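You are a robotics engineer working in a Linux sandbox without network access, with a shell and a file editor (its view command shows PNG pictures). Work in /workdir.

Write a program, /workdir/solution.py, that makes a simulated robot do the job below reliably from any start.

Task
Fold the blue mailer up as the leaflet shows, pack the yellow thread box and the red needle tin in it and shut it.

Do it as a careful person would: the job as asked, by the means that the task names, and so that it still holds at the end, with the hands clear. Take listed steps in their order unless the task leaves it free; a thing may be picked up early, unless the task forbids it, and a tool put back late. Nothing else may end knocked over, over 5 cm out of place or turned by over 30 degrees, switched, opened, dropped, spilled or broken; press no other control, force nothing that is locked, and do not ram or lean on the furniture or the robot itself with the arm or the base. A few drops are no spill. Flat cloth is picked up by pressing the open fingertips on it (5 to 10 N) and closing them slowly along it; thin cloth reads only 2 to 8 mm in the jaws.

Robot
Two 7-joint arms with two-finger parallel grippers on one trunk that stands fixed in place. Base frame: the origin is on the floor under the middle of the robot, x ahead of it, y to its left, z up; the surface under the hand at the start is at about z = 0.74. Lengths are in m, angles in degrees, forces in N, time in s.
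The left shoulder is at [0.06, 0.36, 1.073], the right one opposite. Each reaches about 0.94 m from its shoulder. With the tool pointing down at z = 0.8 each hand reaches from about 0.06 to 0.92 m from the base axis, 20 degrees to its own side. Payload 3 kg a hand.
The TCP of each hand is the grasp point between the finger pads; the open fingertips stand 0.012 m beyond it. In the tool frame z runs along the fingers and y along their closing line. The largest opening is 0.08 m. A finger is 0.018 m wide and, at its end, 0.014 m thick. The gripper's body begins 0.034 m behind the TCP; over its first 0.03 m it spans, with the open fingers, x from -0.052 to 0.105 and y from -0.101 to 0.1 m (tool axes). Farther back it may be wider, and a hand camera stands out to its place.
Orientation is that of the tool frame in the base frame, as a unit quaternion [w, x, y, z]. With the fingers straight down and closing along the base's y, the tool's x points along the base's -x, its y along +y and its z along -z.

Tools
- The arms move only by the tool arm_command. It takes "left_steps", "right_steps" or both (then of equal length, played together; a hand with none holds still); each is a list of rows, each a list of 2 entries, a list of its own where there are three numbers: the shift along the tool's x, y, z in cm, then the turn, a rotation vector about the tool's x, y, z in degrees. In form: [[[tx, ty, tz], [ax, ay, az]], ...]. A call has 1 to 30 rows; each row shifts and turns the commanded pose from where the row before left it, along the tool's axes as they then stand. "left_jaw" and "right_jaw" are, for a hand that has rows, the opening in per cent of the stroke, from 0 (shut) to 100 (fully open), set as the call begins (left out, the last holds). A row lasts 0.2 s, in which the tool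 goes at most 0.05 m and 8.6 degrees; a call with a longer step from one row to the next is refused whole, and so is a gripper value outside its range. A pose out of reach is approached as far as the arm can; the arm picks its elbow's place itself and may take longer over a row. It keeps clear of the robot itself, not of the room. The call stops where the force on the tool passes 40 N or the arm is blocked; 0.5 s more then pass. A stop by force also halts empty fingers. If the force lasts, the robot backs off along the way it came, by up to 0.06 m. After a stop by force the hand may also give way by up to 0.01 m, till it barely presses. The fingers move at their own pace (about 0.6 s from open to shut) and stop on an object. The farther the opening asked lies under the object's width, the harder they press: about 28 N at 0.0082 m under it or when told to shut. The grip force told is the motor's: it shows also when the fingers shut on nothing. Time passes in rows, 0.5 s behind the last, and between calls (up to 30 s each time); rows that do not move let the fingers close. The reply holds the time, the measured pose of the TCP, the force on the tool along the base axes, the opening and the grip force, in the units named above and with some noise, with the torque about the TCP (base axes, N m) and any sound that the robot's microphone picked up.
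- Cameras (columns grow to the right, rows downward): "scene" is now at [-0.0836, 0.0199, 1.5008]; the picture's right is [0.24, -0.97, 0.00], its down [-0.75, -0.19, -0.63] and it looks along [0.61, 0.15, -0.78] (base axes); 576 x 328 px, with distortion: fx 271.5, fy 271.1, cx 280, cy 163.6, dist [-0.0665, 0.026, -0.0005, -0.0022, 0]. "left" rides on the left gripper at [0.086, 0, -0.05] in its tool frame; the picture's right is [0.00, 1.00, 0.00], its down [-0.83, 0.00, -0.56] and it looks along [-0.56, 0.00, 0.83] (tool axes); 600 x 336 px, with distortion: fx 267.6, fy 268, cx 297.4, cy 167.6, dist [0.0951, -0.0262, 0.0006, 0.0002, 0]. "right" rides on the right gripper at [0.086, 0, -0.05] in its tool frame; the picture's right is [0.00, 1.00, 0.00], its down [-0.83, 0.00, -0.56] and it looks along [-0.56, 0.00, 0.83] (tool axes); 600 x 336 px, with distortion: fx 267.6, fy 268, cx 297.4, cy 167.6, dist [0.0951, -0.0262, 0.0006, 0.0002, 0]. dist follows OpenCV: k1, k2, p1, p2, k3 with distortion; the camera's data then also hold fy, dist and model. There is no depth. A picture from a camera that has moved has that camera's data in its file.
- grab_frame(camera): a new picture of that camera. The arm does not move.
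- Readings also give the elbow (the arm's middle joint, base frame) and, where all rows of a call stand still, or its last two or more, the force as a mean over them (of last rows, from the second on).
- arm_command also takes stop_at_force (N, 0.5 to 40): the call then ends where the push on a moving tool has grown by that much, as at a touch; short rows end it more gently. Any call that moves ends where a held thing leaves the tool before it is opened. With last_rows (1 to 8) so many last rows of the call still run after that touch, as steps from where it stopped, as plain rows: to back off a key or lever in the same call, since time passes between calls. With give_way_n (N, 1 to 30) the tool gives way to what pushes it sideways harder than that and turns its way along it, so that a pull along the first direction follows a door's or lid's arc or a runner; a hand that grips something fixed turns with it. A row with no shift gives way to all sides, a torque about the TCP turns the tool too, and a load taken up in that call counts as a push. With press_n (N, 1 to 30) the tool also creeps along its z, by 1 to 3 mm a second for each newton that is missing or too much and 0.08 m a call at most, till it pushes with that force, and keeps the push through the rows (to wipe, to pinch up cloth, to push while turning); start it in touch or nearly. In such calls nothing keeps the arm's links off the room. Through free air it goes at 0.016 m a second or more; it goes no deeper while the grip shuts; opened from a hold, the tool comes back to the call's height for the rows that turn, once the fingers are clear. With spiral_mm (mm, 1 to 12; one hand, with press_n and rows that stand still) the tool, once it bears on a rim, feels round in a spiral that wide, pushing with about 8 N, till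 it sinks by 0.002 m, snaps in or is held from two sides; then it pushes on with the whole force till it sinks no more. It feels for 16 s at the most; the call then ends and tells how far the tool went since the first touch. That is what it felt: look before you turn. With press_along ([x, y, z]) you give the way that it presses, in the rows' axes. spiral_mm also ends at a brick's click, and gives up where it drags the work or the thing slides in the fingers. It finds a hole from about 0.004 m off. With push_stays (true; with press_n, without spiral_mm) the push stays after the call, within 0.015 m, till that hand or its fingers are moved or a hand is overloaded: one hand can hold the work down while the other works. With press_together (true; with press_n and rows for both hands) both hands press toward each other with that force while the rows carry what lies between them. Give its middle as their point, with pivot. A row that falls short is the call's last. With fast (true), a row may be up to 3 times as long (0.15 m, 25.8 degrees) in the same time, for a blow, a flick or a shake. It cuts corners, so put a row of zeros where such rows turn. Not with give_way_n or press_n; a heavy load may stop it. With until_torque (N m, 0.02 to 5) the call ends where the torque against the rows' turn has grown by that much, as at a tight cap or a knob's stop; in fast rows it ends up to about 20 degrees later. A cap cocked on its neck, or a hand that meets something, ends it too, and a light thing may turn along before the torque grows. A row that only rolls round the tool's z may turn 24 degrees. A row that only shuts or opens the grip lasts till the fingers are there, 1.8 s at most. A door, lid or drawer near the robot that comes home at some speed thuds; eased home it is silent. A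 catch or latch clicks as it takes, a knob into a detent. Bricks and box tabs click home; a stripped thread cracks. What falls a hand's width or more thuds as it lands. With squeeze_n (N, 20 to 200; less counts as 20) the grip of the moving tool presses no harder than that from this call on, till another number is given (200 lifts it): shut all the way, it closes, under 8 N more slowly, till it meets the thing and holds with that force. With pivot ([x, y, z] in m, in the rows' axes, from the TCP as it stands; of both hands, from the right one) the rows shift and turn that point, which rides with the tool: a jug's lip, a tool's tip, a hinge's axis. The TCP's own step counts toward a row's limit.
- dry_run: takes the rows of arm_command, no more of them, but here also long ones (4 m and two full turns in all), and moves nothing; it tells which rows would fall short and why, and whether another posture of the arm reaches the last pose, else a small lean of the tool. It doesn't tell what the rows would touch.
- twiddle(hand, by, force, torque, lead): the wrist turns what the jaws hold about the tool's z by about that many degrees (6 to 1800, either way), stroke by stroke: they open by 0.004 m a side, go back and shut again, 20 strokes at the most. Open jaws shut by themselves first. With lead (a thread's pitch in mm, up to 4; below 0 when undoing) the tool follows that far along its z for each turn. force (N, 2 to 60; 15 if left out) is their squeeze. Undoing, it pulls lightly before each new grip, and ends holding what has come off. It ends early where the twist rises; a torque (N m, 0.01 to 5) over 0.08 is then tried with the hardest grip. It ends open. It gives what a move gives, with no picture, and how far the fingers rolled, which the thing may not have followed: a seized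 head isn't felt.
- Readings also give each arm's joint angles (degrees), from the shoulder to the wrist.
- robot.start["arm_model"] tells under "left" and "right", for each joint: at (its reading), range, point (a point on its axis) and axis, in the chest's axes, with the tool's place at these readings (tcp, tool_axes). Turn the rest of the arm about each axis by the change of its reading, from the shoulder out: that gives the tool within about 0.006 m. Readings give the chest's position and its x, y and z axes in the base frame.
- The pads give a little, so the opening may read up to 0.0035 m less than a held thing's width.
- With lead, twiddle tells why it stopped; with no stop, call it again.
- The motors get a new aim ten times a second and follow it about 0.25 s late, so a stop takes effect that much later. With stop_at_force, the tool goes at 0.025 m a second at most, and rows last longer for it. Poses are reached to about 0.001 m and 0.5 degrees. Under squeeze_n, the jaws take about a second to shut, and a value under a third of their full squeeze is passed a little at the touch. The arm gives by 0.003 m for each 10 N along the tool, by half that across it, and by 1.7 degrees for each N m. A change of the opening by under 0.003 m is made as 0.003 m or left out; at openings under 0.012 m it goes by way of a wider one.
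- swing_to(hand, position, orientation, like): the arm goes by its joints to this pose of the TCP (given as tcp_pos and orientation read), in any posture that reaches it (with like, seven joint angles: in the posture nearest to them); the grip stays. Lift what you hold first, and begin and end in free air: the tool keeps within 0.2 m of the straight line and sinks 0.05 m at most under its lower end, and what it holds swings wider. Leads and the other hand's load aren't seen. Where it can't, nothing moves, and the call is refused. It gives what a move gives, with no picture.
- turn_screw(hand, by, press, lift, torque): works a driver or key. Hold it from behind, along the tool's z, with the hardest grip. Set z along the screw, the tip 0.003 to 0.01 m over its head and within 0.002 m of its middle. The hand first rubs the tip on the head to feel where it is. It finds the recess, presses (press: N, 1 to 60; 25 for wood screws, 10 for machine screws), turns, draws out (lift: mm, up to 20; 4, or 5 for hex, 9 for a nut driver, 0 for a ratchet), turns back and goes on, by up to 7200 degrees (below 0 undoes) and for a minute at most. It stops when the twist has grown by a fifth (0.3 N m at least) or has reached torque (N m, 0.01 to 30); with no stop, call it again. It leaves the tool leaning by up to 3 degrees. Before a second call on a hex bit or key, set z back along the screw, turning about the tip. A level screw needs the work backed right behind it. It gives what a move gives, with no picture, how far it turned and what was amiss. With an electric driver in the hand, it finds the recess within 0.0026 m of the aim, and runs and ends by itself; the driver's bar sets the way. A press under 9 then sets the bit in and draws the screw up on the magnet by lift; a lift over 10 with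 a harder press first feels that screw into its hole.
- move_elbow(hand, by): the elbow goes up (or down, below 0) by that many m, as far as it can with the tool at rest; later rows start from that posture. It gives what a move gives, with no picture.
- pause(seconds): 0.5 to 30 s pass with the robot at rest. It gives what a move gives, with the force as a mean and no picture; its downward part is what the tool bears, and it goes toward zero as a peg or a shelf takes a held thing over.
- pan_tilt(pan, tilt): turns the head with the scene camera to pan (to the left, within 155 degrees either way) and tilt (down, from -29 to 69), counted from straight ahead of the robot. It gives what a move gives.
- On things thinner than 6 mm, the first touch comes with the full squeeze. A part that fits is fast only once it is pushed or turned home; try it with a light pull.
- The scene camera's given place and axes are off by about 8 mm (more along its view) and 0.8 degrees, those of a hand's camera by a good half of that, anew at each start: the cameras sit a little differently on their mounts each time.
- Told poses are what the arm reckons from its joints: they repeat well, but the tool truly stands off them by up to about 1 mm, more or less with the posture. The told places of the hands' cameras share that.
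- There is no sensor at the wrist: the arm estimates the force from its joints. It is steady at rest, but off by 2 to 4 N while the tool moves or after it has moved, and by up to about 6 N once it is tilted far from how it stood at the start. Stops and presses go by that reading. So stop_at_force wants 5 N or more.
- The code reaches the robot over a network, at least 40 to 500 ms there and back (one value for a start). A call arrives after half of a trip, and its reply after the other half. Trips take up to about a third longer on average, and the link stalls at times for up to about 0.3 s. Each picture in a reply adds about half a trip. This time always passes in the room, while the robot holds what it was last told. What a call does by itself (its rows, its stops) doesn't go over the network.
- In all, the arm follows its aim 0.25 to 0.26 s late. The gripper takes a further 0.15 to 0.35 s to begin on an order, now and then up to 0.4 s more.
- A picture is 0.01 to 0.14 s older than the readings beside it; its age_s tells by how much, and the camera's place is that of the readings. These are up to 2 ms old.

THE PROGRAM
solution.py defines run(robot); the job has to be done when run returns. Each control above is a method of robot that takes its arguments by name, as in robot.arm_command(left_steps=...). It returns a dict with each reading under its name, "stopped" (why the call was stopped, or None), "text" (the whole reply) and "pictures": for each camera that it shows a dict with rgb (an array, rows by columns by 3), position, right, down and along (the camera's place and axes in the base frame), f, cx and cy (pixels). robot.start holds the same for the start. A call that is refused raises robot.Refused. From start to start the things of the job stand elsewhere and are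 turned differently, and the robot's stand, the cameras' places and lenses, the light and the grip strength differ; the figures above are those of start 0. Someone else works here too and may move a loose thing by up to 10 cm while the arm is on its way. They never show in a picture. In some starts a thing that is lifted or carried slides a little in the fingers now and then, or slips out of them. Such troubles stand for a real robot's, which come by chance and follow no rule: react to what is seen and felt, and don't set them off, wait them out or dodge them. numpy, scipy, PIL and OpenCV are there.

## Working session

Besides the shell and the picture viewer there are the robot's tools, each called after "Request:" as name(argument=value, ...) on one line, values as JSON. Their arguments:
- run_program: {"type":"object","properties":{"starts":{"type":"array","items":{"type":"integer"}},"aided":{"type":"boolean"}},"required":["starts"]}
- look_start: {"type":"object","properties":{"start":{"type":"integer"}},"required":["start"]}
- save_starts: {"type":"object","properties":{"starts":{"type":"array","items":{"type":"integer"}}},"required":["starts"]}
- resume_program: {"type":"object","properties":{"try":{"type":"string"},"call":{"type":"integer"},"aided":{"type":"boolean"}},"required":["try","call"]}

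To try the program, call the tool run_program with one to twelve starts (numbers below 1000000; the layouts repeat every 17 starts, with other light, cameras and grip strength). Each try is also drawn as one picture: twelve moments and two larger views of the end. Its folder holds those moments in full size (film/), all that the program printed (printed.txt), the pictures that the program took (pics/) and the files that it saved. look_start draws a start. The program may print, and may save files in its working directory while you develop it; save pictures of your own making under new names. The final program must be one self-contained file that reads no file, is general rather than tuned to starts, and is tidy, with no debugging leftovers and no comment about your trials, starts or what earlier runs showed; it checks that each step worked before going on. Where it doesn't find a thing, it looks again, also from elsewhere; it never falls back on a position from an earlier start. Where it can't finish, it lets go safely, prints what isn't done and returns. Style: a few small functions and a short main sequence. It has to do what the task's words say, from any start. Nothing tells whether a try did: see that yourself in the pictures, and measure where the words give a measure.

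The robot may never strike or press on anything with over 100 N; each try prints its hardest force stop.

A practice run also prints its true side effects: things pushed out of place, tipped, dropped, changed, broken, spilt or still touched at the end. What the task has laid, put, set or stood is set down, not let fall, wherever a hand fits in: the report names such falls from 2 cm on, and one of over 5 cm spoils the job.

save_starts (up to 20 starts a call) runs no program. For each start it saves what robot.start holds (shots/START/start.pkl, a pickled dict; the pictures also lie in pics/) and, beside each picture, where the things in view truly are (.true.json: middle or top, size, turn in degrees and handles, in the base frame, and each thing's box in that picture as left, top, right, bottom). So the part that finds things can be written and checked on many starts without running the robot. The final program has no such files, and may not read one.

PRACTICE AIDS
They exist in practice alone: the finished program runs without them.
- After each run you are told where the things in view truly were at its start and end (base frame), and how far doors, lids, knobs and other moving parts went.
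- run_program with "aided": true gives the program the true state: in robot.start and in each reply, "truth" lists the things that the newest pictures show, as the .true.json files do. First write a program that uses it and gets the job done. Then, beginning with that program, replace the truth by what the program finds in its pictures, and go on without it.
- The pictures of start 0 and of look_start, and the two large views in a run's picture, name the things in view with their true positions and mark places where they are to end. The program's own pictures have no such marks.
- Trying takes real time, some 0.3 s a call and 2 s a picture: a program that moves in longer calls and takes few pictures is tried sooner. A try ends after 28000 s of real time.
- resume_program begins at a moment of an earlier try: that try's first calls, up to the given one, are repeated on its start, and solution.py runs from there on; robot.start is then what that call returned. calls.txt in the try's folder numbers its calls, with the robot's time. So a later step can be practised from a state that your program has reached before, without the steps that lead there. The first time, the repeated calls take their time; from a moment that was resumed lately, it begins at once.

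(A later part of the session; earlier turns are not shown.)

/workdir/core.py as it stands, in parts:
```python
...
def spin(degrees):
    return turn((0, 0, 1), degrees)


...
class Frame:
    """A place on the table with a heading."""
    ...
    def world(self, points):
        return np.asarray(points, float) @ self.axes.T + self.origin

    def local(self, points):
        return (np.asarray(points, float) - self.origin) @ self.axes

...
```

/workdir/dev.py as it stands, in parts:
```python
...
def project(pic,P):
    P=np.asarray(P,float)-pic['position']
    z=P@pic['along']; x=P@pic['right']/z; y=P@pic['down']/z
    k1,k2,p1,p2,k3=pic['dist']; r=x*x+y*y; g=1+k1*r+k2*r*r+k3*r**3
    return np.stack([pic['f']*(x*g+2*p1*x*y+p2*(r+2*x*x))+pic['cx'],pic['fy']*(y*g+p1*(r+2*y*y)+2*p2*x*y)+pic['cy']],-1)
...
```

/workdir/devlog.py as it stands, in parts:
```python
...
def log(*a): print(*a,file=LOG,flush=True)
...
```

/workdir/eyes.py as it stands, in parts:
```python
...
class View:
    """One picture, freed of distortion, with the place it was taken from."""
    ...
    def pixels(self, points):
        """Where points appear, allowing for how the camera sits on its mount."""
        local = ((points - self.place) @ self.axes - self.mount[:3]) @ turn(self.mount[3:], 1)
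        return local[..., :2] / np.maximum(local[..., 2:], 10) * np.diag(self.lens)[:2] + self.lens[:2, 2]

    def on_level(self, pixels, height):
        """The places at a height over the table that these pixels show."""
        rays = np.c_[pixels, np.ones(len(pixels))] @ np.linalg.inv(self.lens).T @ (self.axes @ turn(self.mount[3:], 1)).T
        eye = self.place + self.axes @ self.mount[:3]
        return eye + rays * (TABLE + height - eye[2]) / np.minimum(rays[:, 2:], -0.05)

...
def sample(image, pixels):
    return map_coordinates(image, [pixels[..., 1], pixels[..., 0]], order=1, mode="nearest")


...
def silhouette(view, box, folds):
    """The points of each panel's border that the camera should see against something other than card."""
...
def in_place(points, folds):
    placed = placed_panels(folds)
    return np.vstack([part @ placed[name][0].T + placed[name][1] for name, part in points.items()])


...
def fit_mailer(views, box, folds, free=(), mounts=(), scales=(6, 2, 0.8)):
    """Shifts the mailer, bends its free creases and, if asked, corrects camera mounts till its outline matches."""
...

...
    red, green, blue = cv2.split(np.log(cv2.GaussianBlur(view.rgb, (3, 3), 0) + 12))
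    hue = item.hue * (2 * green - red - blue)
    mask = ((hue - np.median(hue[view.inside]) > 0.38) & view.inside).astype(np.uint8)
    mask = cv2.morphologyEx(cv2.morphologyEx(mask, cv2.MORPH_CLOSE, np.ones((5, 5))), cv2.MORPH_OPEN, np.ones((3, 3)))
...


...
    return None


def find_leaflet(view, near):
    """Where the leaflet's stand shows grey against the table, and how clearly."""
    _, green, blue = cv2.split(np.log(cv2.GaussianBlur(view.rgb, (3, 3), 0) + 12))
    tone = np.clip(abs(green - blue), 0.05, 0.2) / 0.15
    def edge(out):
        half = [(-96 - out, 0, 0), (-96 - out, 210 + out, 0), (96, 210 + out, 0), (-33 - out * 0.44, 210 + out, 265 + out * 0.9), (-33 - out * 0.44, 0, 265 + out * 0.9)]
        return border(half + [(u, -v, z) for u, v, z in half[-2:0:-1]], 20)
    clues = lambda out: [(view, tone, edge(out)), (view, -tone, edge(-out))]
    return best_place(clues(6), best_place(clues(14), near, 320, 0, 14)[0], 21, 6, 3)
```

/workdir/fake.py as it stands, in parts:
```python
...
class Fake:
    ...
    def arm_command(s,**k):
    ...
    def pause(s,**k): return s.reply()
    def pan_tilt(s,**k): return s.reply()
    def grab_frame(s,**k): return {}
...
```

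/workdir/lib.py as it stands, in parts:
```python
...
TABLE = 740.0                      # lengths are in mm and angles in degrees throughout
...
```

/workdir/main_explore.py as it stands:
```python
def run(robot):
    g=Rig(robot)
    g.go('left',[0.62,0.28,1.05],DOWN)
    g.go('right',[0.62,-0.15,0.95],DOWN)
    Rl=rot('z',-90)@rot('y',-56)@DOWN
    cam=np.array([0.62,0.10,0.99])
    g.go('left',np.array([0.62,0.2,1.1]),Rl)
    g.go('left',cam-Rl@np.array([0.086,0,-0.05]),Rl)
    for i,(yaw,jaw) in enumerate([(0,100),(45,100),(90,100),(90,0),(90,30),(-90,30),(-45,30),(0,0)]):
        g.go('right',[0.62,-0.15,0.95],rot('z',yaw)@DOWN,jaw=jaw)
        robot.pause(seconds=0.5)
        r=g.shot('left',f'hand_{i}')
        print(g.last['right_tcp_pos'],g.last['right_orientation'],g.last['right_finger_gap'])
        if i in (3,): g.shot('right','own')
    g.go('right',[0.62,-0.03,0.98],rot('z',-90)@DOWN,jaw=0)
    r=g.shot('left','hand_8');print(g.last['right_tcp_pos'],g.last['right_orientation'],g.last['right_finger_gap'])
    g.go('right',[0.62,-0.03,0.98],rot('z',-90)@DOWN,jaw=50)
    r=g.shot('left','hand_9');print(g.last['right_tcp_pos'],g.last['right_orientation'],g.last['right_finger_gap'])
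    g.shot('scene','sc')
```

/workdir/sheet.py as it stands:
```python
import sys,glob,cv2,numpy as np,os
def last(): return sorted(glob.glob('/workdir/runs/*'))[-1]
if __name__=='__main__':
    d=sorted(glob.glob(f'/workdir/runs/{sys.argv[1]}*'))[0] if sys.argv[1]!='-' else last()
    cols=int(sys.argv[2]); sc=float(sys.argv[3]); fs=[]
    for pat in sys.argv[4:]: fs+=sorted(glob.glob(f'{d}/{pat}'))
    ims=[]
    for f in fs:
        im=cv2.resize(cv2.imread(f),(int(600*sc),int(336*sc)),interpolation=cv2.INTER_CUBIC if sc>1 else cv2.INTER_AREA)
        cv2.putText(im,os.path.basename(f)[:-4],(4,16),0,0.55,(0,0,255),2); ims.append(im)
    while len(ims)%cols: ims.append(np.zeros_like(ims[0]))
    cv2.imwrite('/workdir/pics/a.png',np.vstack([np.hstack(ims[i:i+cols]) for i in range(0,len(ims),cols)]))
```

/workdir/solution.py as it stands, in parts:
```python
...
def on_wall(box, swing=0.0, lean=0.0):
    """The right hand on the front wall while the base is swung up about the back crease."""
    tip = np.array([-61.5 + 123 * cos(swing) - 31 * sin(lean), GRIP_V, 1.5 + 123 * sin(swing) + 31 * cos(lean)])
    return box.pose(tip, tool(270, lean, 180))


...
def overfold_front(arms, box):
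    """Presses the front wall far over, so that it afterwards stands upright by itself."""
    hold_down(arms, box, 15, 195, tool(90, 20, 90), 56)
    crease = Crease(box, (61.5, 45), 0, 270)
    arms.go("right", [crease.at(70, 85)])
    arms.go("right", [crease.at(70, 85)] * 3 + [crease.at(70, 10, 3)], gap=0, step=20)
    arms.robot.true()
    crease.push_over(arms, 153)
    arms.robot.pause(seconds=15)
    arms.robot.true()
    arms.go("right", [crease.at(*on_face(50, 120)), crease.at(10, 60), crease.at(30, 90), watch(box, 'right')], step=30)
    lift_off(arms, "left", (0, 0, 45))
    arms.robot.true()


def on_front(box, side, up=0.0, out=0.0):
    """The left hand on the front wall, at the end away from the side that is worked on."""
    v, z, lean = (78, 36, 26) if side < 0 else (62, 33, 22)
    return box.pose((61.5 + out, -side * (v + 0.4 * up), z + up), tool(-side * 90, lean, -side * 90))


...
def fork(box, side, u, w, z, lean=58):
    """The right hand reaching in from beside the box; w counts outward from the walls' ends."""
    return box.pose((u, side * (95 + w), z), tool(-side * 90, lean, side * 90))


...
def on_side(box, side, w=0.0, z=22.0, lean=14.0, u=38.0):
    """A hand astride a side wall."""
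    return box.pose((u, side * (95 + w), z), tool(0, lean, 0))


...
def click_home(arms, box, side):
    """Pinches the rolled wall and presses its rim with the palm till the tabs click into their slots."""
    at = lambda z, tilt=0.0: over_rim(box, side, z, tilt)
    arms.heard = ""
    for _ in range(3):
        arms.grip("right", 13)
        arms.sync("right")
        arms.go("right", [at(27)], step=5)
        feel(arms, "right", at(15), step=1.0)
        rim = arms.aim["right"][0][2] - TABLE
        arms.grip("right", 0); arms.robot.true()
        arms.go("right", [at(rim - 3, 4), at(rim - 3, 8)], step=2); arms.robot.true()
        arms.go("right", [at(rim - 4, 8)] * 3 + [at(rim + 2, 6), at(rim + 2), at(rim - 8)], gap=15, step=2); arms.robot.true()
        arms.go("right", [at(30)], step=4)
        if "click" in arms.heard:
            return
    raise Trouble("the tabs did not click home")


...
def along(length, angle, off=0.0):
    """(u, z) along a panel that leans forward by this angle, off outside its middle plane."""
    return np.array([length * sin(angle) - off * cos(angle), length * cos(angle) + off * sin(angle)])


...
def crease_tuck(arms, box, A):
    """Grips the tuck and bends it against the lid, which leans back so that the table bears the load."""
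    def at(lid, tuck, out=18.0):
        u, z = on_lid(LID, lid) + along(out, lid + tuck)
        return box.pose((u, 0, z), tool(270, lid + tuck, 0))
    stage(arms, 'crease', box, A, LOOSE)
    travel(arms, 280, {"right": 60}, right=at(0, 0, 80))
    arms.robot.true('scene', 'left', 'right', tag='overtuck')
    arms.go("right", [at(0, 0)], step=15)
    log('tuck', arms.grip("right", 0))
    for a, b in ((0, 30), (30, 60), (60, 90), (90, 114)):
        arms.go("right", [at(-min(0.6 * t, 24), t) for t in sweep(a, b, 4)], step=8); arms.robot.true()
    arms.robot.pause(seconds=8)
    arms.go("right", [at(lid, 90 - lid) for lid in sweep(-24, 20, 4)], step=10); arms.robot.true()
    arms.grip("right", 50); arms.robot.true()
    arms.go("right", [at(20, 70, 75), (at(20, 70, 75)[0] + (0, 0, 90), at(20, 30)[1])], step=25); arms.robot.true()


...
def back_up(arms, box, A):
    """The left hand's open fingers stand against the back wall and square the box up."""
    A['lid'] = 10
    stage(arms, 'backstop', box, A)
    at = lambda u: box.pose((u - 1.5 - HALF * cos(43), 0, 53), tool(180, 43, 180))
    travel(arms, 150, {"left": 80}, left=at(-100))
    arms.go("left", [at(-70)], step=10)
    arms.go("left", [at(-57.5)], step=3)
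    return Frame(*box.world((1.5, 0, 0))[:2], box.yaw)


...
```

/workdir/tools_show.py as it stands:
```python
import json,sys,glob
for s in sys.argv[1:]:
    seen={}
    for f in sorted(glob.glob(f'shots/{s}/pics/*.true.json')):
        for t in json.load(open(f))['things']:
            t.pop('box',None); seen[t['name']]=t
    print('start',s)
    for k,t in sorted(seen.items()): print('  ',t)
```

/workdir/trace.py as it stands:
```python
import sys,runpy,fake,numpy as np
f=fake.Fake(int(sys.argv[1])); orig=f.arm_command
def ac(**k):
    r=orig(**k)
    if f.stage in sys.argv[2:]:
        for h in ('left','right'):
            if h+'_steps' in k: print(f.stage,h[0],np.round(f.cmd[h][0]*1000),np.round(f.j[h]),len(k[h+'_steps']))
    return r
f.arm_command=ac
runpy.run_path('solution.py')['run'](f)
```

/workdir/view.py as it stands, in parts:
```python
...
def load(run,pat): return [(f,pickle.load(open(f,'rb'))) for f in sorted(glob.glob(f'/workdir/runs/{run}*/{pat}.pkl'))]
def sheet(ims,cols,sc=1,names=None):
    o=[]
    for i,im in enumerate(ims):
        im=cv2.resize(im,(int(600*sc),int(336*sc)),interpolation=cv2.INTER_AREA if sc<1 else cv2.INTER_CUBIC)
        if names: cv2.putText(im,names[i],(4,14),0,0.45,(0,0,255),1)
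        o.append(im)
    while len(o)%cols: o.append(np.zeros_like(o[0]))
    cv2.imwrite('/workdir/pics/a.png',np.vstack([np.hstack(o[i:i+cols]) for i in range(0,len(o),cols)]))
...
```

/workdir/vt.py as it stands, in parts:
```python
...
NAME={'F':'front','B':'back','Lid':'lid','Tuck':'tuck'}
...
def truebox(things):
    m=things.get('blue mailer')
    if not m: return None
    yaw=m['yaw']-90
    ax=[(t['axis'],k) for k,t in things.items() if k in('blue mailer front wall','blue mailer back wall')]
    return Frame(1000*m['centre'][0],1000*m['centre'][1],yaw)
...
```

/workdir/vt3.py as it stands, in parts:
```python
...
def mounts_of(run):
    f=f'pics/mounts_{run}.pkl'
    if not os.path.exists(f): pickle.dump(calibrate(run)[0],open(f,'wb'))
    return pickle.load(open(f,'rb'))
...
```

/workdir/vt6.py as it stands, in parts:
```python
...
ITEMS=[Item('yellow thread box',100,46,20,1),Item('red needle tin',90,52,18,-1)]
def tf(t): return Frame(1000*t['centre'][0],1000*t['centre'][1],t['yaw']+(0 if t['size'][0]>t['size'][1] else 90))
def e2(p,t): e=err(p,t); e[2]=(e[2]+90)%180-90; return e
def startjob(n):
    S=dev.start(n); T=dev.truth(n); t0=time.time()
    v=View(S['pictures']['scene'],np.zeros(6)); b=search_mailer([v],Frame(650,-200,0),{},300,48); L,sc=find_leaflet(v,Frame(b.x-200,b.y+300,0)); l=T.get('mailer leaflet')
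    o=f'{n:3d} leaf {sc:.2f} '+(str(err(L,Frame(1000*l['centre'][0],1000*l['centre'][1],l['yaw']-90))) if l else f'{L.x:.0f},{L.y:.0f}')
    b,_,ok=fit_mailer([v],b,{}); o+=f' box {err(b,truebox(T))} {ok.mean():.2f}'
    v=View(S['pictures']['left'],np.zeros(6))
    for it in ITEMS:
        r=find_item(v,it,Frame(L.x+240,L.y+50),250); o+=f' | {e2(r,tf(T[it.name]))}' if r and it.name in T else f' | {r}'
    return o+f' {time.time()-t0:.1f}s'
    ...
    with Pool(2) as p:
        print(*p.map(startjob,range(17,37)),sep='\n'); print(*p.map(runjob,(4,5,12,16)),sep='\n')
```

```bash
cd /workdir
python3 - <<'EOF'
s=open('eyes.py').read()
old=s[s.index("def find_item"):s.index("def find_leaflet")]
new='''def patches(view, item):
    """The outlines of the patches that have the item's colour, the largest first."""
    red, green, blue = cv2.split(np.log(cv2.GaussianBlur(view.rgb, (3, 3), 0) + 12))
    hue = item.hue * (2 * green - red - blue)
    mask = ((hue - np.median(hue[view.inside]) > 0.38) & view.inside).astype(np.uint8)
    mask = cv2.morphologyEx(cv2.morphologyEx(mask, cv2.MORPH_CLOSE, np.ones((5, 5))), cv2.MORPH_OPEN, np.ones((3, 3)))
    outlines = cv2.findContours(mask, cv2.RETR_EXTERNAL, cv2.CHAIN_APPROX_NONE)[0]
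    return [outline[:, 0] for outline in sorted(outlines, key=cv2.contourArea, reverse=True)[:4]]


def find_item(view, item, near, reach, least=0.85):
    """Where the item lies flat with at least this share of its length and width in view, or None."""
    half = np.array([item.length, item.width]) / 2
    for outline in patches(view, item):
        top = view.on_level(outline, 3 + item.height)
        (x, y), sides, yaw = cv2.minAreaRect(top[:, :2].astype(np.float32))
        place, shares = Frame(x, y, (yaw + 90 * (sides[0] < sides[1]) + 30) % 180 - 30), np.sort(sides)[::-1] / half / 2
        if np.hypot(x - near.x, y - near.y) < reach and least < shares.min() and shares.max() < 1.5:
            toward_camera = np.clip(place.local(view.place)[:2] / half, -1, 1)
            return Frame(*place.world([*(toward_camera * half * (1 - shares)), 0])[:2], place.yaw)
    return None


'''
s=s.replace(old,new)
s=s.replace('''"""The places (x, y) at a height''','''"""The places at a height''').replace("return eye[:2] + rays[:, :2] * (TABLE","return eye + rays * (TABLE")
open('eyes.py','w').write(s)
s=open('vt6.py').read()
s=s.replace("{(r[1]*100).astype(int)} ","").replace("r[0]","r").replace("range(17)","range(17,37)").replace("+V.load(run,'v*placed')","").replace("150,.4","150")
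open('vt6.py','w').write(s)
EOF
time OMP_NUM_THREADS=1 python3 vt6.py
```

```text
 17 leaf 0.40 [ 14. -12.   0.] box [  6.7 -24.5   0.3] 0.67 | [ 5.3 -0.  -1.5] | [-2.6  4.9 -0.4] 1.2s
 18 leaf 0.41 [-3.9  7.1 -1. ] box [-0.3 13.5  0.6] 0.99 | [ 3.3  7.7 -0.2] | [ 8.1  0.7 -0.3] 1.1s
 19 leaf 0.39 [-8.1 -1.7 -2. ] box [-6.   4.2  0.5] 1.00 | [ 5.2 -2.5 -0.1] | [-0.3 -6.4 -1.3] 1.3s
 20 leaf 0.38 [6. 3. 0.] box [26.   4.4  0. ] 0.87 | [ 4.9  2.4 -0.4] | [-1.1 -3.8 -1.5] 1.2s
 21 leaf 0.23 [ -4. -24.   0.] box [ -5.6 -11.   -0.6] 0.95 | [ 2.5 -3.8  0.5] | [ 8.6 -6.4  1.4] 1.2s
 22 leaf 0.42 [-0. -1.  1.] box [ 8.6 -3.7  0.2] 0.96 | [ 5.1 -6.2 -0.1] | [ -0.9 -10.1   0.7] 1.2s
 23 leaf 0.41 310,177 box [-7.  -2.   0.6] 0.99 | [1.8 5.5 0.1] | [-2.4  4.8  0.8] 1.3s
 24 leaf 0.43 [-14.   4.   0.] box [-16.8  12.8   0.5] 0.78 | [ 2.6 -1.9  0.7] | [ 2.3 -8.5 -1.1] 1.3s
 25 leaf 0.41 [-5.1 -1.7  0. ] box [-7.1 -4.4 -0.3] 0.99 | [-1.4  1.5 -1.3] | [ 3.1  8.6 -0.2] 1.3s
 26 leaf 0.41 [3. 3. 0.] box [ 7.6 -0.1 -0. ] 0.99 | [-3.2  0.5 -0.6] | [ 0.3 -2.1 -1.3] 1.3s
 27 leaf 0.48 [-10.2   3.5   0. ] box [-2.9 11.   0.7] 0.99 | None | [-1.8 10.1  0.1] 1.2s
 28 leaf 0.34 331,179 box [-25.4  -1.7  -0. ] 0.56 | None | [-2.6  5.1  0.1] 1.2s
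 29 leaf 0.47 [-10.   -1.2   1. ] box [-12.2  -0.   -0.5] 0.93 | [ 1.7 -2.8 -1.8] | [-2.3 -8.5  0.4] 1.3s
 30 leaf 0.42 [ 8.9 -8.2 -1. ] box [ 12.  -10.7   0.2] 0.90 | [ 2.6  2.7 -0.7] | None 1.3s
 31 leaf 0.33 [-8. 18.  0.] box [-6.2 13.9  0.4] 0.98 | [-7.3 -4.3 -0.1] | [-3.6 -1.8  0.4] 1.3s
 32 leaf 0.41 [-2.  0.  0.] box [-9.8  1.4  0.2] 0.99 | None | [ 0.4  3.9 -0.8] 1.2s
 33 leaf 0.25 [ 0.2 13.  -1. ] box [18.6 10.1  0.7] 0.52 | [ 7.   4.6 -0.6] | [-1.3  2.7 -0.7] 1.2s
 34 leaf 0.32 [3. 7. 0.] box [6.5 7.  1.1] 1.00 | [ 10.5 -16.1  19.9] | [-4.5  2.1 -0.3] 1.2s
 35 leaf 0.39 [  8.7 -15.2  -1. ] box [12.  -2.4  0.8] 0.99 | [-0.9  4.5  0. ] | None 1.2s
 36 leaf 0.26 [23.2  5.2  1. ] box [25.6 -7.4  0.4] 0.97 | [-1.1  5.5 -1.4] | [-4.2  0.3 -0.4] 1.3s
4 v217_item.pkl |l [ 1.9  1.7 -0.2] |l [-3.8  3.  -0.3]
4 v219_item.pkl |l [ 1.7 -0.5 -1. ] |l [-1.6  3.2 -0.4]
4 v221_item.pkl |l [4.1 0.5 0. ] |l [-2.   5.3 -0.5]
4 v235_item.pkl |- |l [-3.7  1.7 -1.9]
4 v237_item.pkl |- |l [-3.3  1.3  0.1]
4 v239_item.pkl |- |l [-3.1  1.   0.4]
5 v217_item.pkl |l [ 1.  -0.6  0.1] |l [-4.8  4.4 -0.5]
5 v219_item.pkl |l [0.2 0.3 0. ] |l [-4.8  2.7  0. ]
5 v221_item.pkl |l [0.9 0.2 0.1] |l [-4.7  5.3  0.2]
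5 v235_item.pkl |- |l [-4.7  4.5 -0.2]
5 v237_item.pkl |- |l [-6.6 -0.1 -0.2]
5 v239_item.pkl |- |l [-5.5 -0.5 -0.1]
12 v229_item.pkl |l [ 0.3  0.8 -0.6] |l [-5.8  4.6 -1.3]
12 v231_item.pkl |l [ 0.6  1.8 -0.3] |l [-3.7  3.  -0.7]
12 v233_item.pkl |l [ 3.3  0.8 -0.3] |l [-4.1  4.4 -0.8]
12 v247_item.pkl |l [ 0.4 -7.4  0.3] |l [-3.2  4.6 -0.9]
12 v249_item.pkl |- |l [-4.7 -0.2 -0.6]
12 v251_item.pkl |- |l [-3.5  0.3 -0.3]
16 v217_item.pkl |l [ 1.9 -2.1 -0.1] |l [ 0.4  2.  -0. ]
16 v219_item.pkl |l [-1.8 -1.5 -0.8] |l [ 0.7  0.6 -0.4]
16 v221_item.pkl |l [-5.2 -2.8 -0.2] |l [-6.3  2.2  0.5]
16 v236_item.pkl |l [ -1.4 -10.8  -0.4] |l [-1.3  0.3 -3. ]
16 v238_item.pkl |- |l [ 3.1 -1.7 -0.4]
16 v240_item.pkl |- |l [ 1.5 -2.1 -0.1]
real	0m14.827s
user	0m23.941s
sys	0m2.419s
```

```bash
cd /workdir; tail -8 runs/066_start13/log.txt | cut -c1-220; cat runs/066_start13/joints.txt; echo; for n in 4 12 5; do grep left runs/066_start$n/joints.txt | awk '{printf "%s:%d ", $1, $5}'; echo; grep right runs/066_start$n/joints.txt | awk 'NR%3==0{printf "%s:%d ", $1, $5}'; echo; done; cat solution.py | tail -32; cat runs/068*/log.txt | cut -c1-200 | head -30
```

```text
== front
  4    4s L -31.3,228.5,300.7 f1,0,3 g79.9 R -169.1,-5.2,270.8 f1,2,0 g79.9 
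  7 TRUE cal1 [0. 0. 1.] dyaw 0 tilt 0 
  8    8s L 17.2,151.8,270.8 f1,2,2 g79.9 R -50.7,-170.1,270.7 f2,-1,2 g79.9 
 11 TRUE cal2 [0. 0. 1.] dyaw 0 tilt 0 
== front
 12   13s L -44.9,49.6,64.7 f1,-0,3 g79.9 STOP row 16 (left hand): the arm was blocked
TROUBLE stopped in row 16 (left hand): the arm was blocked; the commanded pose is now the measured one
4 left 19.6 25.7 17.5 86.9 -8.1 68.5 -51.7
4 right 8.4 -10.2 2.8 137.9 0.8 52.0 0.7
8 left 25.9 49.2 18.5 53.0 -14.1 79.7 -69.3
8 right -0.3 11.6 -5.5 110.9 1.5 57.5 -106.7
12 left 41.6 55.5 3.1 78.9 -10.6 23.9 13.5

4:23 8:23 12:16 16:16 17:16 18:16 19:16 20:16 21:16 22:16 24:16 26:16 28:16 30:16 31:16 32:16 34:17 37:14 41:14 42:14 43:14 45:14 46:15 58:23 62:23 63:23 64:23 65:23 67:23 70:23 71:24 76:27 80:26 81:26 99:17 101:26 114:26 115:28 117:26 121:26 122:15 145:12 153:27 157:25 158:25 176:26 178:25 192:25 193:12 216:12 218:15 220:13 222:13 223:13 224:-3 228:-3 229:-3 230:-3 233:-6 234:7 236:7 238:7 240:6 241:6 242:-7 246:-8 247:-8 248:-9 251:-12 255:-9 259:-8 260:-8 273:-8 274:-11 281:31 282:32 283:35 285:36 287:37 288:37 290:36 294:0 326:38 327:37 328:37 345:40 
18:-8 21:-8 26:-8 31:-10 47:5 53:-5 65:-2 85:-13 88:-9 93:-10 98:-17 104:-11 111:3 123:9 128:8 135:-23 138:-29 144:-29 148:-27 163:-30 167:-31 171:-26 177:-34 183:-36 190:-21 197:-19 202:-20 206:-25 211:-20 262:-2 267:0 279:-25 296:5 305:-7 309:8 316:16 322:9 332:4 338:3 343:15 350:0 
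4:16 8:17 24:14 28:14 29:15 30:15 31:15 32:15 33:15 34:15 36:15 38:15 40:15 42:15 43:15 44:15 46:10 49:13 53:13 54:13 55:13 57:13 58:10 70:22 74:22 75:22 76:22 77:22 79:22 82:22 83:24 88:26 92:25 93:25 111:20 112:20 113:26 126:25 127:25 129:23 133:23 134:10 157:7 165:25 169:23 170:23 188:24 190:24 204:24 205:9 228:10 230:8 232:7 234:7 235:7 236:-1 240:-1 241:-1 242:-1 245:-5 246:7 248:6 250:5 252:5 253:5 254:-4 258:-3 259:-3 260:-4 263:-7 267:-4 271:-4 272:-4 285:-4 286:-5 293:38 294:38 295:41 297:42 299:43 301:41 305:0 337:41 338:40 339:39 
12:6 18:7 30:4 33:4 38:5 43:4 47:7 59:-29 65:12 77:14 97:6 100:11 105:13 110:2 116:11 123:26 135:29 140:29 147:-18 150:-17 156:-17 160:-15 175:-11 179:-14 183:-9 189:-16 195:-16 202:-21 209:-21 214:-20 218:-24 223:-20 274:8 279:10 291:-23 307:6 316:-7 320:12 327:23 333:15 343:13 
4:12 8:14 12:15 16:15 17:15 18:15 19:15 20:15 21:15 22:15 24:15 26:15 28:15 30:15 31:15 32:15 34:8 37:13 41:13 42:13 43:14 45:15 46:7 58:21 62:21 63:20 64:20 65:20 67:21 70:21 71:21 76:25 80:24 81:24 99:28 101:23 114:23 115:23 117:18 121:18 122:4 145:0 153:22 157:20 158:20 176:19 178:20 192:20 193:3 216:2 218:0 220:0 222:1 223:1 224:-4 228:-4 229:-4 230:-4 233:-9 234:-2 236:-2 238:0 240:0 241:0 242:-5 246:-6 247:-6 248:-7 251:-9 255:-7 259:-6 260:-6 273:-6 274:-9 281:34 282:35 283:38 285:39 287:40 289:38 293:2 325:39 326:38 327:37 
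18:1 21:1 26:3 31:0 47:-50 53:8 65:11 85:5 88:12 93:15 98:2 104:12 111:22 123:25 128:24 135:-28 138:-24 144:-24 148:-23 163:-26 167:-28 171:-21 177:-29 183:-32 190:-18 197:-18 202:-15 206:-20 211:-15 262:7 267:9 279:-21 295:12 304:0 308:18 315:32 321:23 
def run(robot):
    try:
        experiment(robot)
    except Trouble as trouble:
        log('TROUBLE', trouble)


def experiment(robot):
    robot, arms, look, box, L = begin(robot)
    box = Frame(601, -110, 270)
    robot.frame = box; robot.verbose = False
    def dry(hand, poses):
        keep = dict(arms.aim)
        rows = [arms.row(hand, p) for p in poses]
        arms.aim = keep
        m = re.search(r'row (\d+)', robot.r.dry_run(**{hand + '_steps': rows})['text'])
        return int(m[1]) if m else 31
    def probe(tag):
        o = []
        for v in (0, 25, 45):
            for lean, z, need in ((22, 224, -54), (1, 181, -26), (0, 146, -12)):
                o.append(need - (40 - 5 * (dry('right', [box.pose((u, v, z), tool(270, lean, 0)) for u in np.arange(40, -106, -5)]) - 2)))
        log(tag, np.round(arms.state['left_joint angles']), np.round(arms.state['left_elbow'], 2) * 1000, o[:3], o[3:6], o[6:])
    probe('as is')
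    for i in range(4):
        arms.state = robot.move_elbow(hand='left', by=-0.03)
        probe('down')
    arms.sync('left')
    arms.go('left', [arms.shifted('left', box.axes @ (-20, 0, 0))])
    for i in range(3):
        arms.state = robot.move_elbow(hand='left', by=0.2)
        log(np.round(arms.state['left_joint angles']), arms.state['text'].split('\n')[0][:150])
  3 TRUE look  
as is [  18.   42.   16.  106.   67.   30. -122.] [ 310.  260. 1250.] [-44, -46, -27] [-29, -26, -2] [6, 4, 38]
down [  -4.   50.   40.  109.   39.   17. -107.] [ 340.  330. 1230.] [-9, -16, 3] [46, 49, 33] [46, 54, 38]
down [-14.  57.  49. 111.  11.  12. -88.] [ 360.  370. 1200.] [51, 49, 33] [51, 49, 33] [51, 59, 43]
down [-20.  63.  52. 111. -11.  12. -72.] [ 370.  400. 1170.] [51, 49, 33] [51, 49, 33] [51, 59, 38]
down [-24.  69.  56. 110. -31.  15. -58.] [ 370.  420. 1140.] [51, 49, 33] [51, 49, 33] [51, 59, 38]
[  16.   41.   16.  108.   68.   30. -124.] time_s: 567.0
[  16.   41.   16.  108.   68.   30. -124.] time_s: 567.9
[  16.   41.   16.  108.   68.   30. -124.] time_s: 568.8
```

```bash
cd /workdir; cat >> eyes.py <<'EOF'


def agreement(views, box, folds):
    """How many points of the outline lie on an edge in the pictures, less a share of those that don't."""
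    misses = np.concatenate([sample(view.blue, view.pixels(box.world(in_place(silhouette(view, box, folds), folds))))
                             for view in views])
    return np.sum(np.clip(1.5 - abs(misses) / 3, -0.4, 1))


def read_folds(views, box, folds, names):
    """Tries each of these creases through its whole swing and keeps the angle that looks best."""
    for name in names:
        trials = [{**folds, name: angle} for angle in range(-6, 121, 6)] + [folds]
        folds = max(trials[::-1], key=lambda trial: agreement(views, box, trial))
    return folds
EOF
cat > vt7.py <<'EOF'
exec(open('vt3.py').read().split("rng=")[0])
def one(n):
    run=f'066_start{n}'; m=mounts_of(run); out=[]; D=V.load(run,'v*')
    L=[x for x in D if any(k in x[0] for k in('look','atD','shut'))]; L=L[[i for i,x in enumerate(L) if 'atD' in x[0]][0]:]
    K=dict(zip('atD over held1 turn C held2 pack wings Q tucked shut'.split(),L))
    for t in('raised','wing'):
        for i,x in enumerate([x for x in D if x[0].endswith(t+'.pkl')]): K[t+str(i)]=x
    for key,names in dict(atD='F B',over='F B',held1='fe- be- O-',raised0='fe- be- O-',C='B Lid O+',held2='fe+ be+ O+',raised1='fe+ be+ O+',pack='Lid Tuck',wings='W+ W-',wing0='W+',wing1='W-',Q='W+ W-',tucked='Lid Tuck',shut='Lid Tuck').items():
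        f,d=K[key]; t=truebox(d['things']); A=folds(d); views=[View(p,m[c]) for c,p in d['pics'].items()]
        if key.startswith('raised'): A.update({(e,2*int(key[-1])-1):85 for e in('front ear','back ear')})
        b,_,ok=fit_mailer(views,t,A); o=''
        for k in names.split():
            sc=np.array([agreement(views,b,{**A,NAME[k]:a}) for a in range(-6,121,6)]); ang=np.arange(-6,121,6); i=sc.argmax()
            o+=f' {k}={A.get(NAME[k],0):.0f}>{ang[i]}({sc[i]-sc[abs(ang-ang[i])>25].max():.0f})'
        out.append(f'{key:8s}'+f'{o:52s}')
    return out
if __name__=='__main__':
    with Pool(2) as p: R=p.map(one,(4,5,12,16))
    for l in zip(*R): print(l[0],*[x[8:] for x in l[1:]])
EOF
time OMP_NUM_THREADS=1 python3 vt7.py | sed 's/   */  | /g'
```

```text
multiprocessing.pool.RemoteTraceback: 
"""
Traceback (most recent call last):
  File "/workdir/vt7.py", line 9, in one
    f,d=K[key]; t=truebox(d['things']); A=folds(d); views=[View(p,m[c]) for c,p in d['pics'].items()]
        ~^^^^^
KeyError: 'shut'
"""

The above exception was the direct cause of the following exception:

Traceback (most recent call last):
  File "/workdir/vt7.py", line 18, in <module>
    with Pool(2) as p: R=p.map(one,(4,5,12,16))
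                         ~~~~~^^^^^^^^^^^^^^^^^
KeyError: 'shut'

real	0m17.319s
user	0m30.498s
sys	0m1.109s
```

```bash
cd /workdir; sed -i "s/        f,d=K\[key\];/        f,d=K.get(key,K['tucked']);/" vt7.py; time OMP_NUM_THREADS=1 python3 vt7.py | sed 's/   */  | /g'
```

```text
atD  | F=37>30(114) B=69>72(231)  | F=37>36(101) B=69>72(188)  | F=36>36(115) B=69>66(247)  | F=36>36(88) B=69>72(224)  | 
over  | F=87>84(75) B=69>72(177)  | F=86>84(55) B=69>72(112)  | F=86>84(61) B=69>66(172)  | F=87>84(77) B=69>72(141)  | 
held1  | fe-=-8>114(1) be-=0>0(66) O-=0>0(134)  | fe-=-7>0(2) be-=0>0(69) O-=0>0(118)  | fe-=-7>84(3) be-=0>0(60) O-=0>0(134)  | fe-=-8>6(10) be-=0>0(57) O-=0>0(134)  | 
raised0  | fe-=85>42(6) be-=85>90(3) O-=45>42(54)  | fe-=85>78(4) be-=85>114(2) O-=46>48(30)  | fe-=85>84(1) be-=85>120(1) O-=45>42(25)  | fe-=85>84(7) be-=85>120(4) O-=45>42(12)  | 
C  | B=88>90(161) Lid=0>0(215) O+=0>0(158)  | B=88>90(189) Lid=-1>0(144) O+=0>0(144)  | B=88>84(124) Lid=0>0(194) O+=0>0(133)  | B=88>90(149) Lid=0>0(162) O+=0>0(118)  | 
held2  | fe+=-8>0(6) be+=0>0(32) O+=0>0(141)  | fe+=-7>0(6) be+=-0>0(21) O+=0>0(147)  | fe+=-7>0(6) be+=0>0(24) O+=0>0(121)  | fe+=-8>0(4) be+=0>0(24) O+=0>0(128)  | 
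raised1  | fe+=85>36(8) be+=85>120(9) O+=46>42(84)  | fe+=85>30(2) be+=85>120(4) O+=47>48(79)  | fe+=85>36(14) be+=85>120(9) O+=45>42(61)  | fe+=85>36(10) be+=85>102(7) O+=46>48(56)  | 
pack  | Lid=-0>0(267) Tuck=0>0(72)  | Lid=-0>0(144) Tuck=13>18(60)  | Lid=0>0(194) Tuck=0>-6(41)  | Lid=-0>0(196) Tuck=0>0(41)  | 
wings  | W+=0>0(29) W-=-0>0(26)  | W+=0>-6(12) W-=0>0(28)  | W+=0>-6(23) W-=0>-6(26)  | W+=0>-6(22) W-=-0>0(20)  | 
wing0  | W+=89>78(13)  | W+=91>78(9)  | W+=90>78(21)  | W+=89>78(17)  | 
wing1  | W-=91>90(3)  | W-=92>90(6)  | W-=89>90(8)  | W-=89>114(12)  | 
Q  | W+=89>78(9) W-=90>6(0)  | W+=90>78(11) W-=91>18(4)  | W+=89>78(19) W-=88>18(2)  | W+=88>78(13) W-=89>18(2)  | 
tucked  | Lid=4>6(137) Tuck=59>96(17)  | Lid=6>12(61) Tuck=63>72(20)  | Lid=6>6(87) Tuck=61>72(22)  | Lid=4>6(98) Tuck=60>48(22)  | 
shut  | Lid=92>90(41) Tuck=88>84(11)  | Lid=6>12(61) Tuck=63>72(20)  | Lid=6>6(87) Tuck=61>72(22)  | Lid=4>6(98) Tuck=60>48(22)  | 
real	0m16.614s
user	0m31.436s
sys	0m0.788s
```

```bash
cd /workdir; cat > vt8.py <<'EOF'
exec(open('vt6.py').read().split("def startjob")[0])
ims=[]
for n in (4,5,12,16):
    m=mounts_of(f'066_start{n}')
    for it,(f,d) in zip(ITEMS,V.load(f'066_start{n}','v*carried')):
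        v=View(d['pics']['left'],m['left']); im=np.clip(v.rgb[...,::-1]*1.3,0,255).astype(np.uint8); P=[p for p in patches(v,it) if cv2.contourArea(p)>600]
        cv2.drawContours(im,[p[:,None] for p in P],-1,(0,255,0)); ims.append(im)
        t=d['things'].get(it.name)
        if t:
            T=tf(t); z=1000*t['centre'][2]-740-it.height/2; T.axes=spin(T.yaw if (T.local(v.place)[0]>0) else T.yaw+180)
            print(n,it.name,z,[round(T.local(v.on_level(p,z))[:,0].max()-it.length/2,1) for p in P])
V.sheet(ims,4,.8)
EOF
python3 vt8.py
```

```text
4 yellow thread box 79.0 [np.float64(0.1)]
4 red needle tin 80.0 [np.float64(-23.7), np.float64(23.3), np.float64(23.4), np.float64(36.4)]
5 yellow thread box 79.0 [np.float64(-17.1)]
5 red needle tin 81.0 [np.float64(23.7), np.float64(16.7)]
12 yellow thread box 79.0 [np.float64(0.9)]
12 red needle tin 81.0 [np.float64(-22.5), np.float64(-8.9), np.float64(1.9), np.float64(0.2)]
16 yellow thread box 80.0 [np.float64(-0.9)]
16 red needle tin 81.0 [np.float64(-26.3), np.float64(-1.5), np.float64(22.6), np.float64(0.5)]
```

View /workdir/pics/a.png

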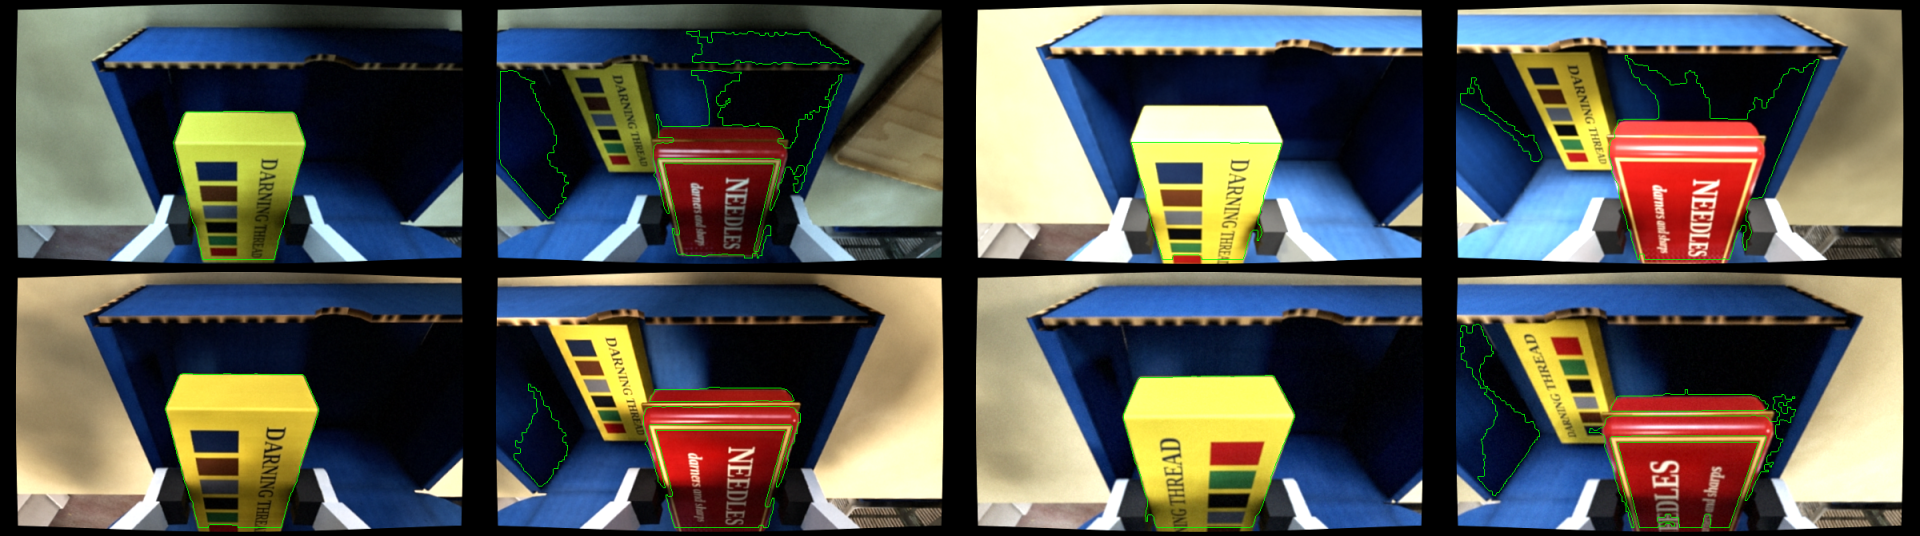

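```bash
cd /workdir; mkdir -p old; mv exp*.py lib*.py scan*.py stages_*.py main_explore.py sheet.py tools_show.py trace.py old/ 2>/dev/null; cp core.py old/core_v1.py; cp eyes.py old/eyes_v1.py
cat > core.py <<'EOF'
"""Folds the blue mailer, packs the thread box and the needle tin in it and shuts it.

Lengths are in mm and angles in degrees. The mailer's own frame has its origin under the middle of
the base, u toward the front wall, v across and z up; its two sides are called 1 and -1 by the sign of v.
"""
import re
from collections import namedtuple

import cv2
import numpy as np
from scipy.ndimage import map_coordinates
from scipy.optimize import least_squares
from scipy.spatial.transform import Rotation

HANDS = ("left", "right")
CAMERAS = ("scene", "left", "right")
TABLE = 740.0
FINGERTIP = 12.0                                 # how far the fingertips stand beyond the TCP
THICK, HALF = 13.5, 9.0                          # a fingertip's thickness and half its width
CAMERA_FROM = {"left": -85.0, "right": 60.0}     # the wrist turns its camera from this azimuth on
CARD = 3.0                                       # the card's thickness
WALL, SIDE, RIM, LID = 61.5, 95.0, 64.6, 119.4   # u and v of the walls, their height, the lid's length

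Item = namedtuple("Item", "name length width height hue v")
ITEMS = (Item("thread box", 100, 46, 20, hue=1, v=38), Item("needle tin", 90, 52, 18, hue=-1, v=-33))


class Trouble(Exception):
    """A step did not go as planned."""


def expect(condition, complaint):
    if not condition:
        raise Trouble(complaint)


# ---------------------------------------------------------------- geometry

def cos(degrees):
    return np.cos(np.radians(degrees))


def sin(degrees):
    return np.sin(np.radians(degrees))


def sweep(start, end, step=5.0):
    return np.linspace(start, end, int(abs(end - start) / step) + 2)


def turn(axis, degrees):
    return Rotation.from_rotvec(np.radians(degrees) * np.array(axis, float)).as_matrix()


def tool(camera, lean=0.0, toward=None):
    """Fingers down, the camera at one azimuth, the wrist leaning toward it or toward another."""
    toward = camera if toward is None else toward
    return turn((-sin(toward), cos(toward), 0), lean) @ turn((0, 0, 1), camera) @ np.diag([1.0, -1.0, -1.0])


def lean_and_roll(hand, axes):
    """Splits an orientation into a lean vector and a camera azimuth within the wrist's range."""
    axis = np.cross((0, 0, -1), axes[:, 2])
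    lean = axis * np.degrees(np.arctan2(np.linalg.norm(axis), -axes[2, 2])) / max(np.linalg.norm(axis), 1e-9)
    x = turn(lean, -1) @ axes[:, 0]
    roll = (np.degrees(np.arctan2(x[1], x[0])) - CAMERA_FROM[hand]) % 360 + CAMERA_FROM[hand]
    return np.array([lean[0], lean[1], roll])


class Frame:
    """A place on the table with a heading."""

    def __init__(self, x, y, yaw=0.0):
        self.x, self.y, self.yaw = x, y, yaw
        self.origin, self.axes = np.array([x, y, TABLE]), turn((0, 0, 1), yaw)

    def world(self, points):
        return np.asarray(points, float) @ self.axes.T + self.origin

    def local(self, points):
        return (np.asarray(points, float) - self.origin) @ self.axes

    def pose(self, tip, axes):
        return self.world(tip), self.axes @ axes

    def shifted(self, u, v=0.0):
        return Frame(*self.world((u, v, 0))[:2], self.yaw)

    def tipped(self, u, degrees):
        """The same frame with its front raised about the line across the table at u."""
        frame = Frame(self.x, self.y, self.yaw)
        frame.axes = self.axes @ turn((0, -1, 0), degrees)
        frame.origin = self.world((u, 0, 0)) - u * frame.axes[:, 0]
        return frame

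    def distance(self, other):
        """How far the farther of two points beside the middle lies from where the other frame has it."""
        points = [(0, 80, 0), (0, -80, 0)]
        return np.linalg.norm(self.world(points) - other.world(points), axis=1).max()


# ---------------------------------------------------------------- the mailer's die-cut shape

def both_halves(half):
    return half + [(u, -v) for u, v in half[::-1]]


def panels():
    """name: (parent, a point on the crease, the way out from it, outline), parents first."""
    notch = [(123.5 - 10.5 * sin(a), 10.5 * cos(a)) for a in (0, 30, 60)]
    corner = [(-280.5 - 20 * sin(a), 62 + 20 * cos(a)) for a in (0, 30, 60, 90)]
    shape = {
        "base": (None, (0, 0), (1, 0), both_halves([(-61.5, 98), (61.5, 98)])),
        "front": ("base", (61.5, 0), (1, 0), both_halves([(61.5, 95), (123.5, 95)] + notch)),
        "back": ("base", (-61.5, 0), (-1, 0), both_halves([(-61.5, 95), (-124.6, 95)])),
        "lid": ("back", (-124.6, 0), (-1, 0), both_halves([(-124.6, 87), (-244, 87)])),
        "tuck": ("lid", (-244, 0), (-1, 0), both_halves([(-244, 82)] + corner)),
    }
    ear = [(64, 95), (64.5, 148), (67, 151.5), (106, 151.5), (119, 127), (121.5, 95)]
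    wing = [(-126, 87), (-127.5, 92), (-134, 105.5), (-142, 116), (-157, 127.5), (-178, 140), (-218.5, 140), (-237, 87)]
    sides = {
        "front ear": ("front", 95, ear),
        "back ear": ("back", 95, [(-u - 0.5, v) for u, v in ear]),
        "wing": ("lid", 87, wing),
        "outer": ("base", 98.2, [(-62.5, 98.2), (-62.5, 161.3), (62.5, 161.3), (62.5, 98.2)]),
        "top": ("outer", 161.3, [(-58.5, 161.3), (-58.5, 168), (58.5, 168), (58.5, 161.3)]),
        "inner": ("top", 168, [(-58.3, 168), (-55.5, 229), (55.5, 229), (58.3, 168)]),
    }
    for name, (parent, crease, outline) in sides.items():
        for side in (1, -1):
            shape[name, side] = ((parent, side) if parent in sides else parent, (0, side * crease), (0, side),
                                 [(u, side * v) for u, v in outline])
    return shape


def border(outline, step=5.0):
    corners = np.array(outline, float)
    return np.vstack([np.linspace(a, b, int(np.linalg.norm(b - a) / step) + 1, endpoint=False)
                      for a, b in zip(corners, np.roll(corners, -1, 0))])


PANELS = panels()
BORDERS = {name: border(panel[3]) for name, panel in PANELS.items()}


def placed_panels(folds):
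    """name: (axes, offset) that take a panel from the flat blank to where these folds put it."""
    placed = {None: (np.eye(3), np.zeros(3))}
    for name, (parent, point, out, _) in PANELS.items():
        crease, fold = np.array([*point, CARD / 2]), turn((out[1], -out[0], 0), folds.get(name, 0.0))
        axes, offset = placed[parent]
        placed[name] = axes @ fold, offset + axes @ (crease - fold @ crease)
    return placed


def in_place(points, folds):
    placed = placed_panels(folds)
    return np.vstack([part @ placed[name][0].T + placed[name][1] for name, part in points.items()])


# ---------------------------------------------------------------- moving

class Arms:
    """Moves the fingertips through poses (point, axes) given in the base frame."""

    def __init__(self, robot):
        self.robot, self.state, self.heard = robot, robot.start, ""
        self.aim = {hand: self.measured(hand) for hand in HANDS}

    def measured(self, hand):
        w, x, y, z = self.state[hand + "_orientation"]
        axes = Rotation.from_quat([x, y, z, w]).as_matrix()
        return 1000 * np.array(self.state[hand + "_tcp_pos"]) + FINGERTIP * axes[:, 2], axes

    def sync(self, *hands):
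        self.aim.update({hand: self.measured(hand) for hand in hands})

    def gap(self, hand):
        return 1000 * self.state[hand + "_finger_gap"]

    def height(self, hand):
        return self.aim[hand][0][2] - TABLE

    def shifted(self, hand, by):
        return self.aim[hand][0] + by, self.aim[hand][1]

    def at_height(self, hand, height):
        return self.shifted(hand, (0, 0, height - self.height(hand)))

    def poses(self, hand, way, step):
        """Cuts a way into poses that lie at most a step apart."""
        corners = [np.r_[tip, lean_and_roll(hand, axes)] for tip, axes in [self.aim[hand], *way]]
        for a, b in zip(corners, corners[1:]):
            count = max(np.linalg.norm((b - a)[:3]) / step, np.linalg.norm((b - a)[3:]) / min(7.5, step))
            for q in np.linspace(a, b, int(count) + 2)[1:]:
                yield q[:3], turn((q[3], q[4], 0), 1) @ tool(q[5])

    def row(self, hand, pose):
        (tip, axes), (new_tip, new_axes) = self.aim[hand], pose
        self.aim[hand] = pose
        shift = new_tip - FINGERTIP * new_axes[:, 2] - tip + FINGERTIP * axes[:, 2]
        return [(shift @ axes / 10).tolist(), np.degrees(Rotation.from_matrix(axes.T @ new_axes).as_rotvec()).tolist()]

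    def go(self, hand, way, step=45.0, gap=None, loose=False, holding=False, **options):
        """Follows a way at a step per row. False if it ended at a touch that was asked for."""
        if gap is not None:
            options[hand + "_jaw"] = gap / 0.8
        poses = list(self.poses(hand, way, step))
        while poses:
            self.state = self.robot.arm_command(**{hand + "_steps": [self.row(hand, pose) for pose in poses[:30]]}, **options)
            self.heard += self.state.get("heard") or ""
            stopped, done = self.state["stopped"], 30
            short = np.linalg.norm(self.measured(hand)[0] - self.aim[hand][0]) > 14 and not loose
            if stopped or short:
                self.sync(*HANDS)
            if stopped and "left the tool" in stopped and not holding:
                done = max(1, int(re.search(r"row (\d+)", stopped)[1]) - 1)
            elif stopped and "stop_at_force" in options:
                return False
            else:
                expect(not stopped and not short, stopped or f"the {hand} hand fell short")
            poses = poses[done:]
        return True

    def grip(self, hand, gap, **options):
        self.go(hand, [self.aim[hand]] * 6, gap=gap, **options)
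        return self.gap(hand)

    def travel(self, hand, pose, height, gap=None):
        """Straight up to a height, across, and down to the pose."""
        over = np.r_[pose[0][:2], max(height + TABLE, pose[0][2])], pose[1]
        self.go(hand, [self.at_height(hand, max(height, self.height(hand))), over, pose], gap=gap)

    def feel(self, hand, pose, force=6, step=1.5):
        """Creeps toward a pose until something is touched; tells whether it was."""
        return not self.go(hand, [pose], step=step, stop_at_force=force)

    def press(self, hand, way, force, **options):
        self.go(hand, way, loose=True, press_n=force, press_along=(way[0][1].T @ (0, 0, -1)).tolist(), **options)

    def lift_off(self, hand, by, **options):
        self.sync(hand)
        self.go(hand, [self.shifted(hand, by)], loose=True, **options)
        self.sync(hand)

    def elbow_up(self, hand):
        self.state = self.robot.move_elbow(hand=hand, by=0.2)

    def left_elbow_out(self, angle):
        """Lowers the left elbow outward till the upper arm has rolled this far."""
        for _ in range(8):
            if self.state["left_joint angles"][2] < angle:
                self.state = self.robot.move_elbow(hand="left", by=-0.015)
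EOF
cat > eyes.py <<'EOF'


# ---------------------------------------------------------------- seeing

class View:
    """One picture, freed of distortion. mount is the shift and turn by which its camera sits off."""

    def __init__(self, picture, mount):
        self.lens = np.array([[picture["f"], 0, picture["cx"]], [0, picture["fy"], picture["cy"]], [0, 0, 1]])
        self.rgb, whole = (cv2.undistort(image.astype(np.float32), self.lens, np.array(picture["dist"], float))
                           for image in (picture["rgb"], np.ones(picture["rgb"].shape[:2])))
        self.inside = cv2.erode(whole, np.ones((9, 9)), borderValue=0) > 0.99
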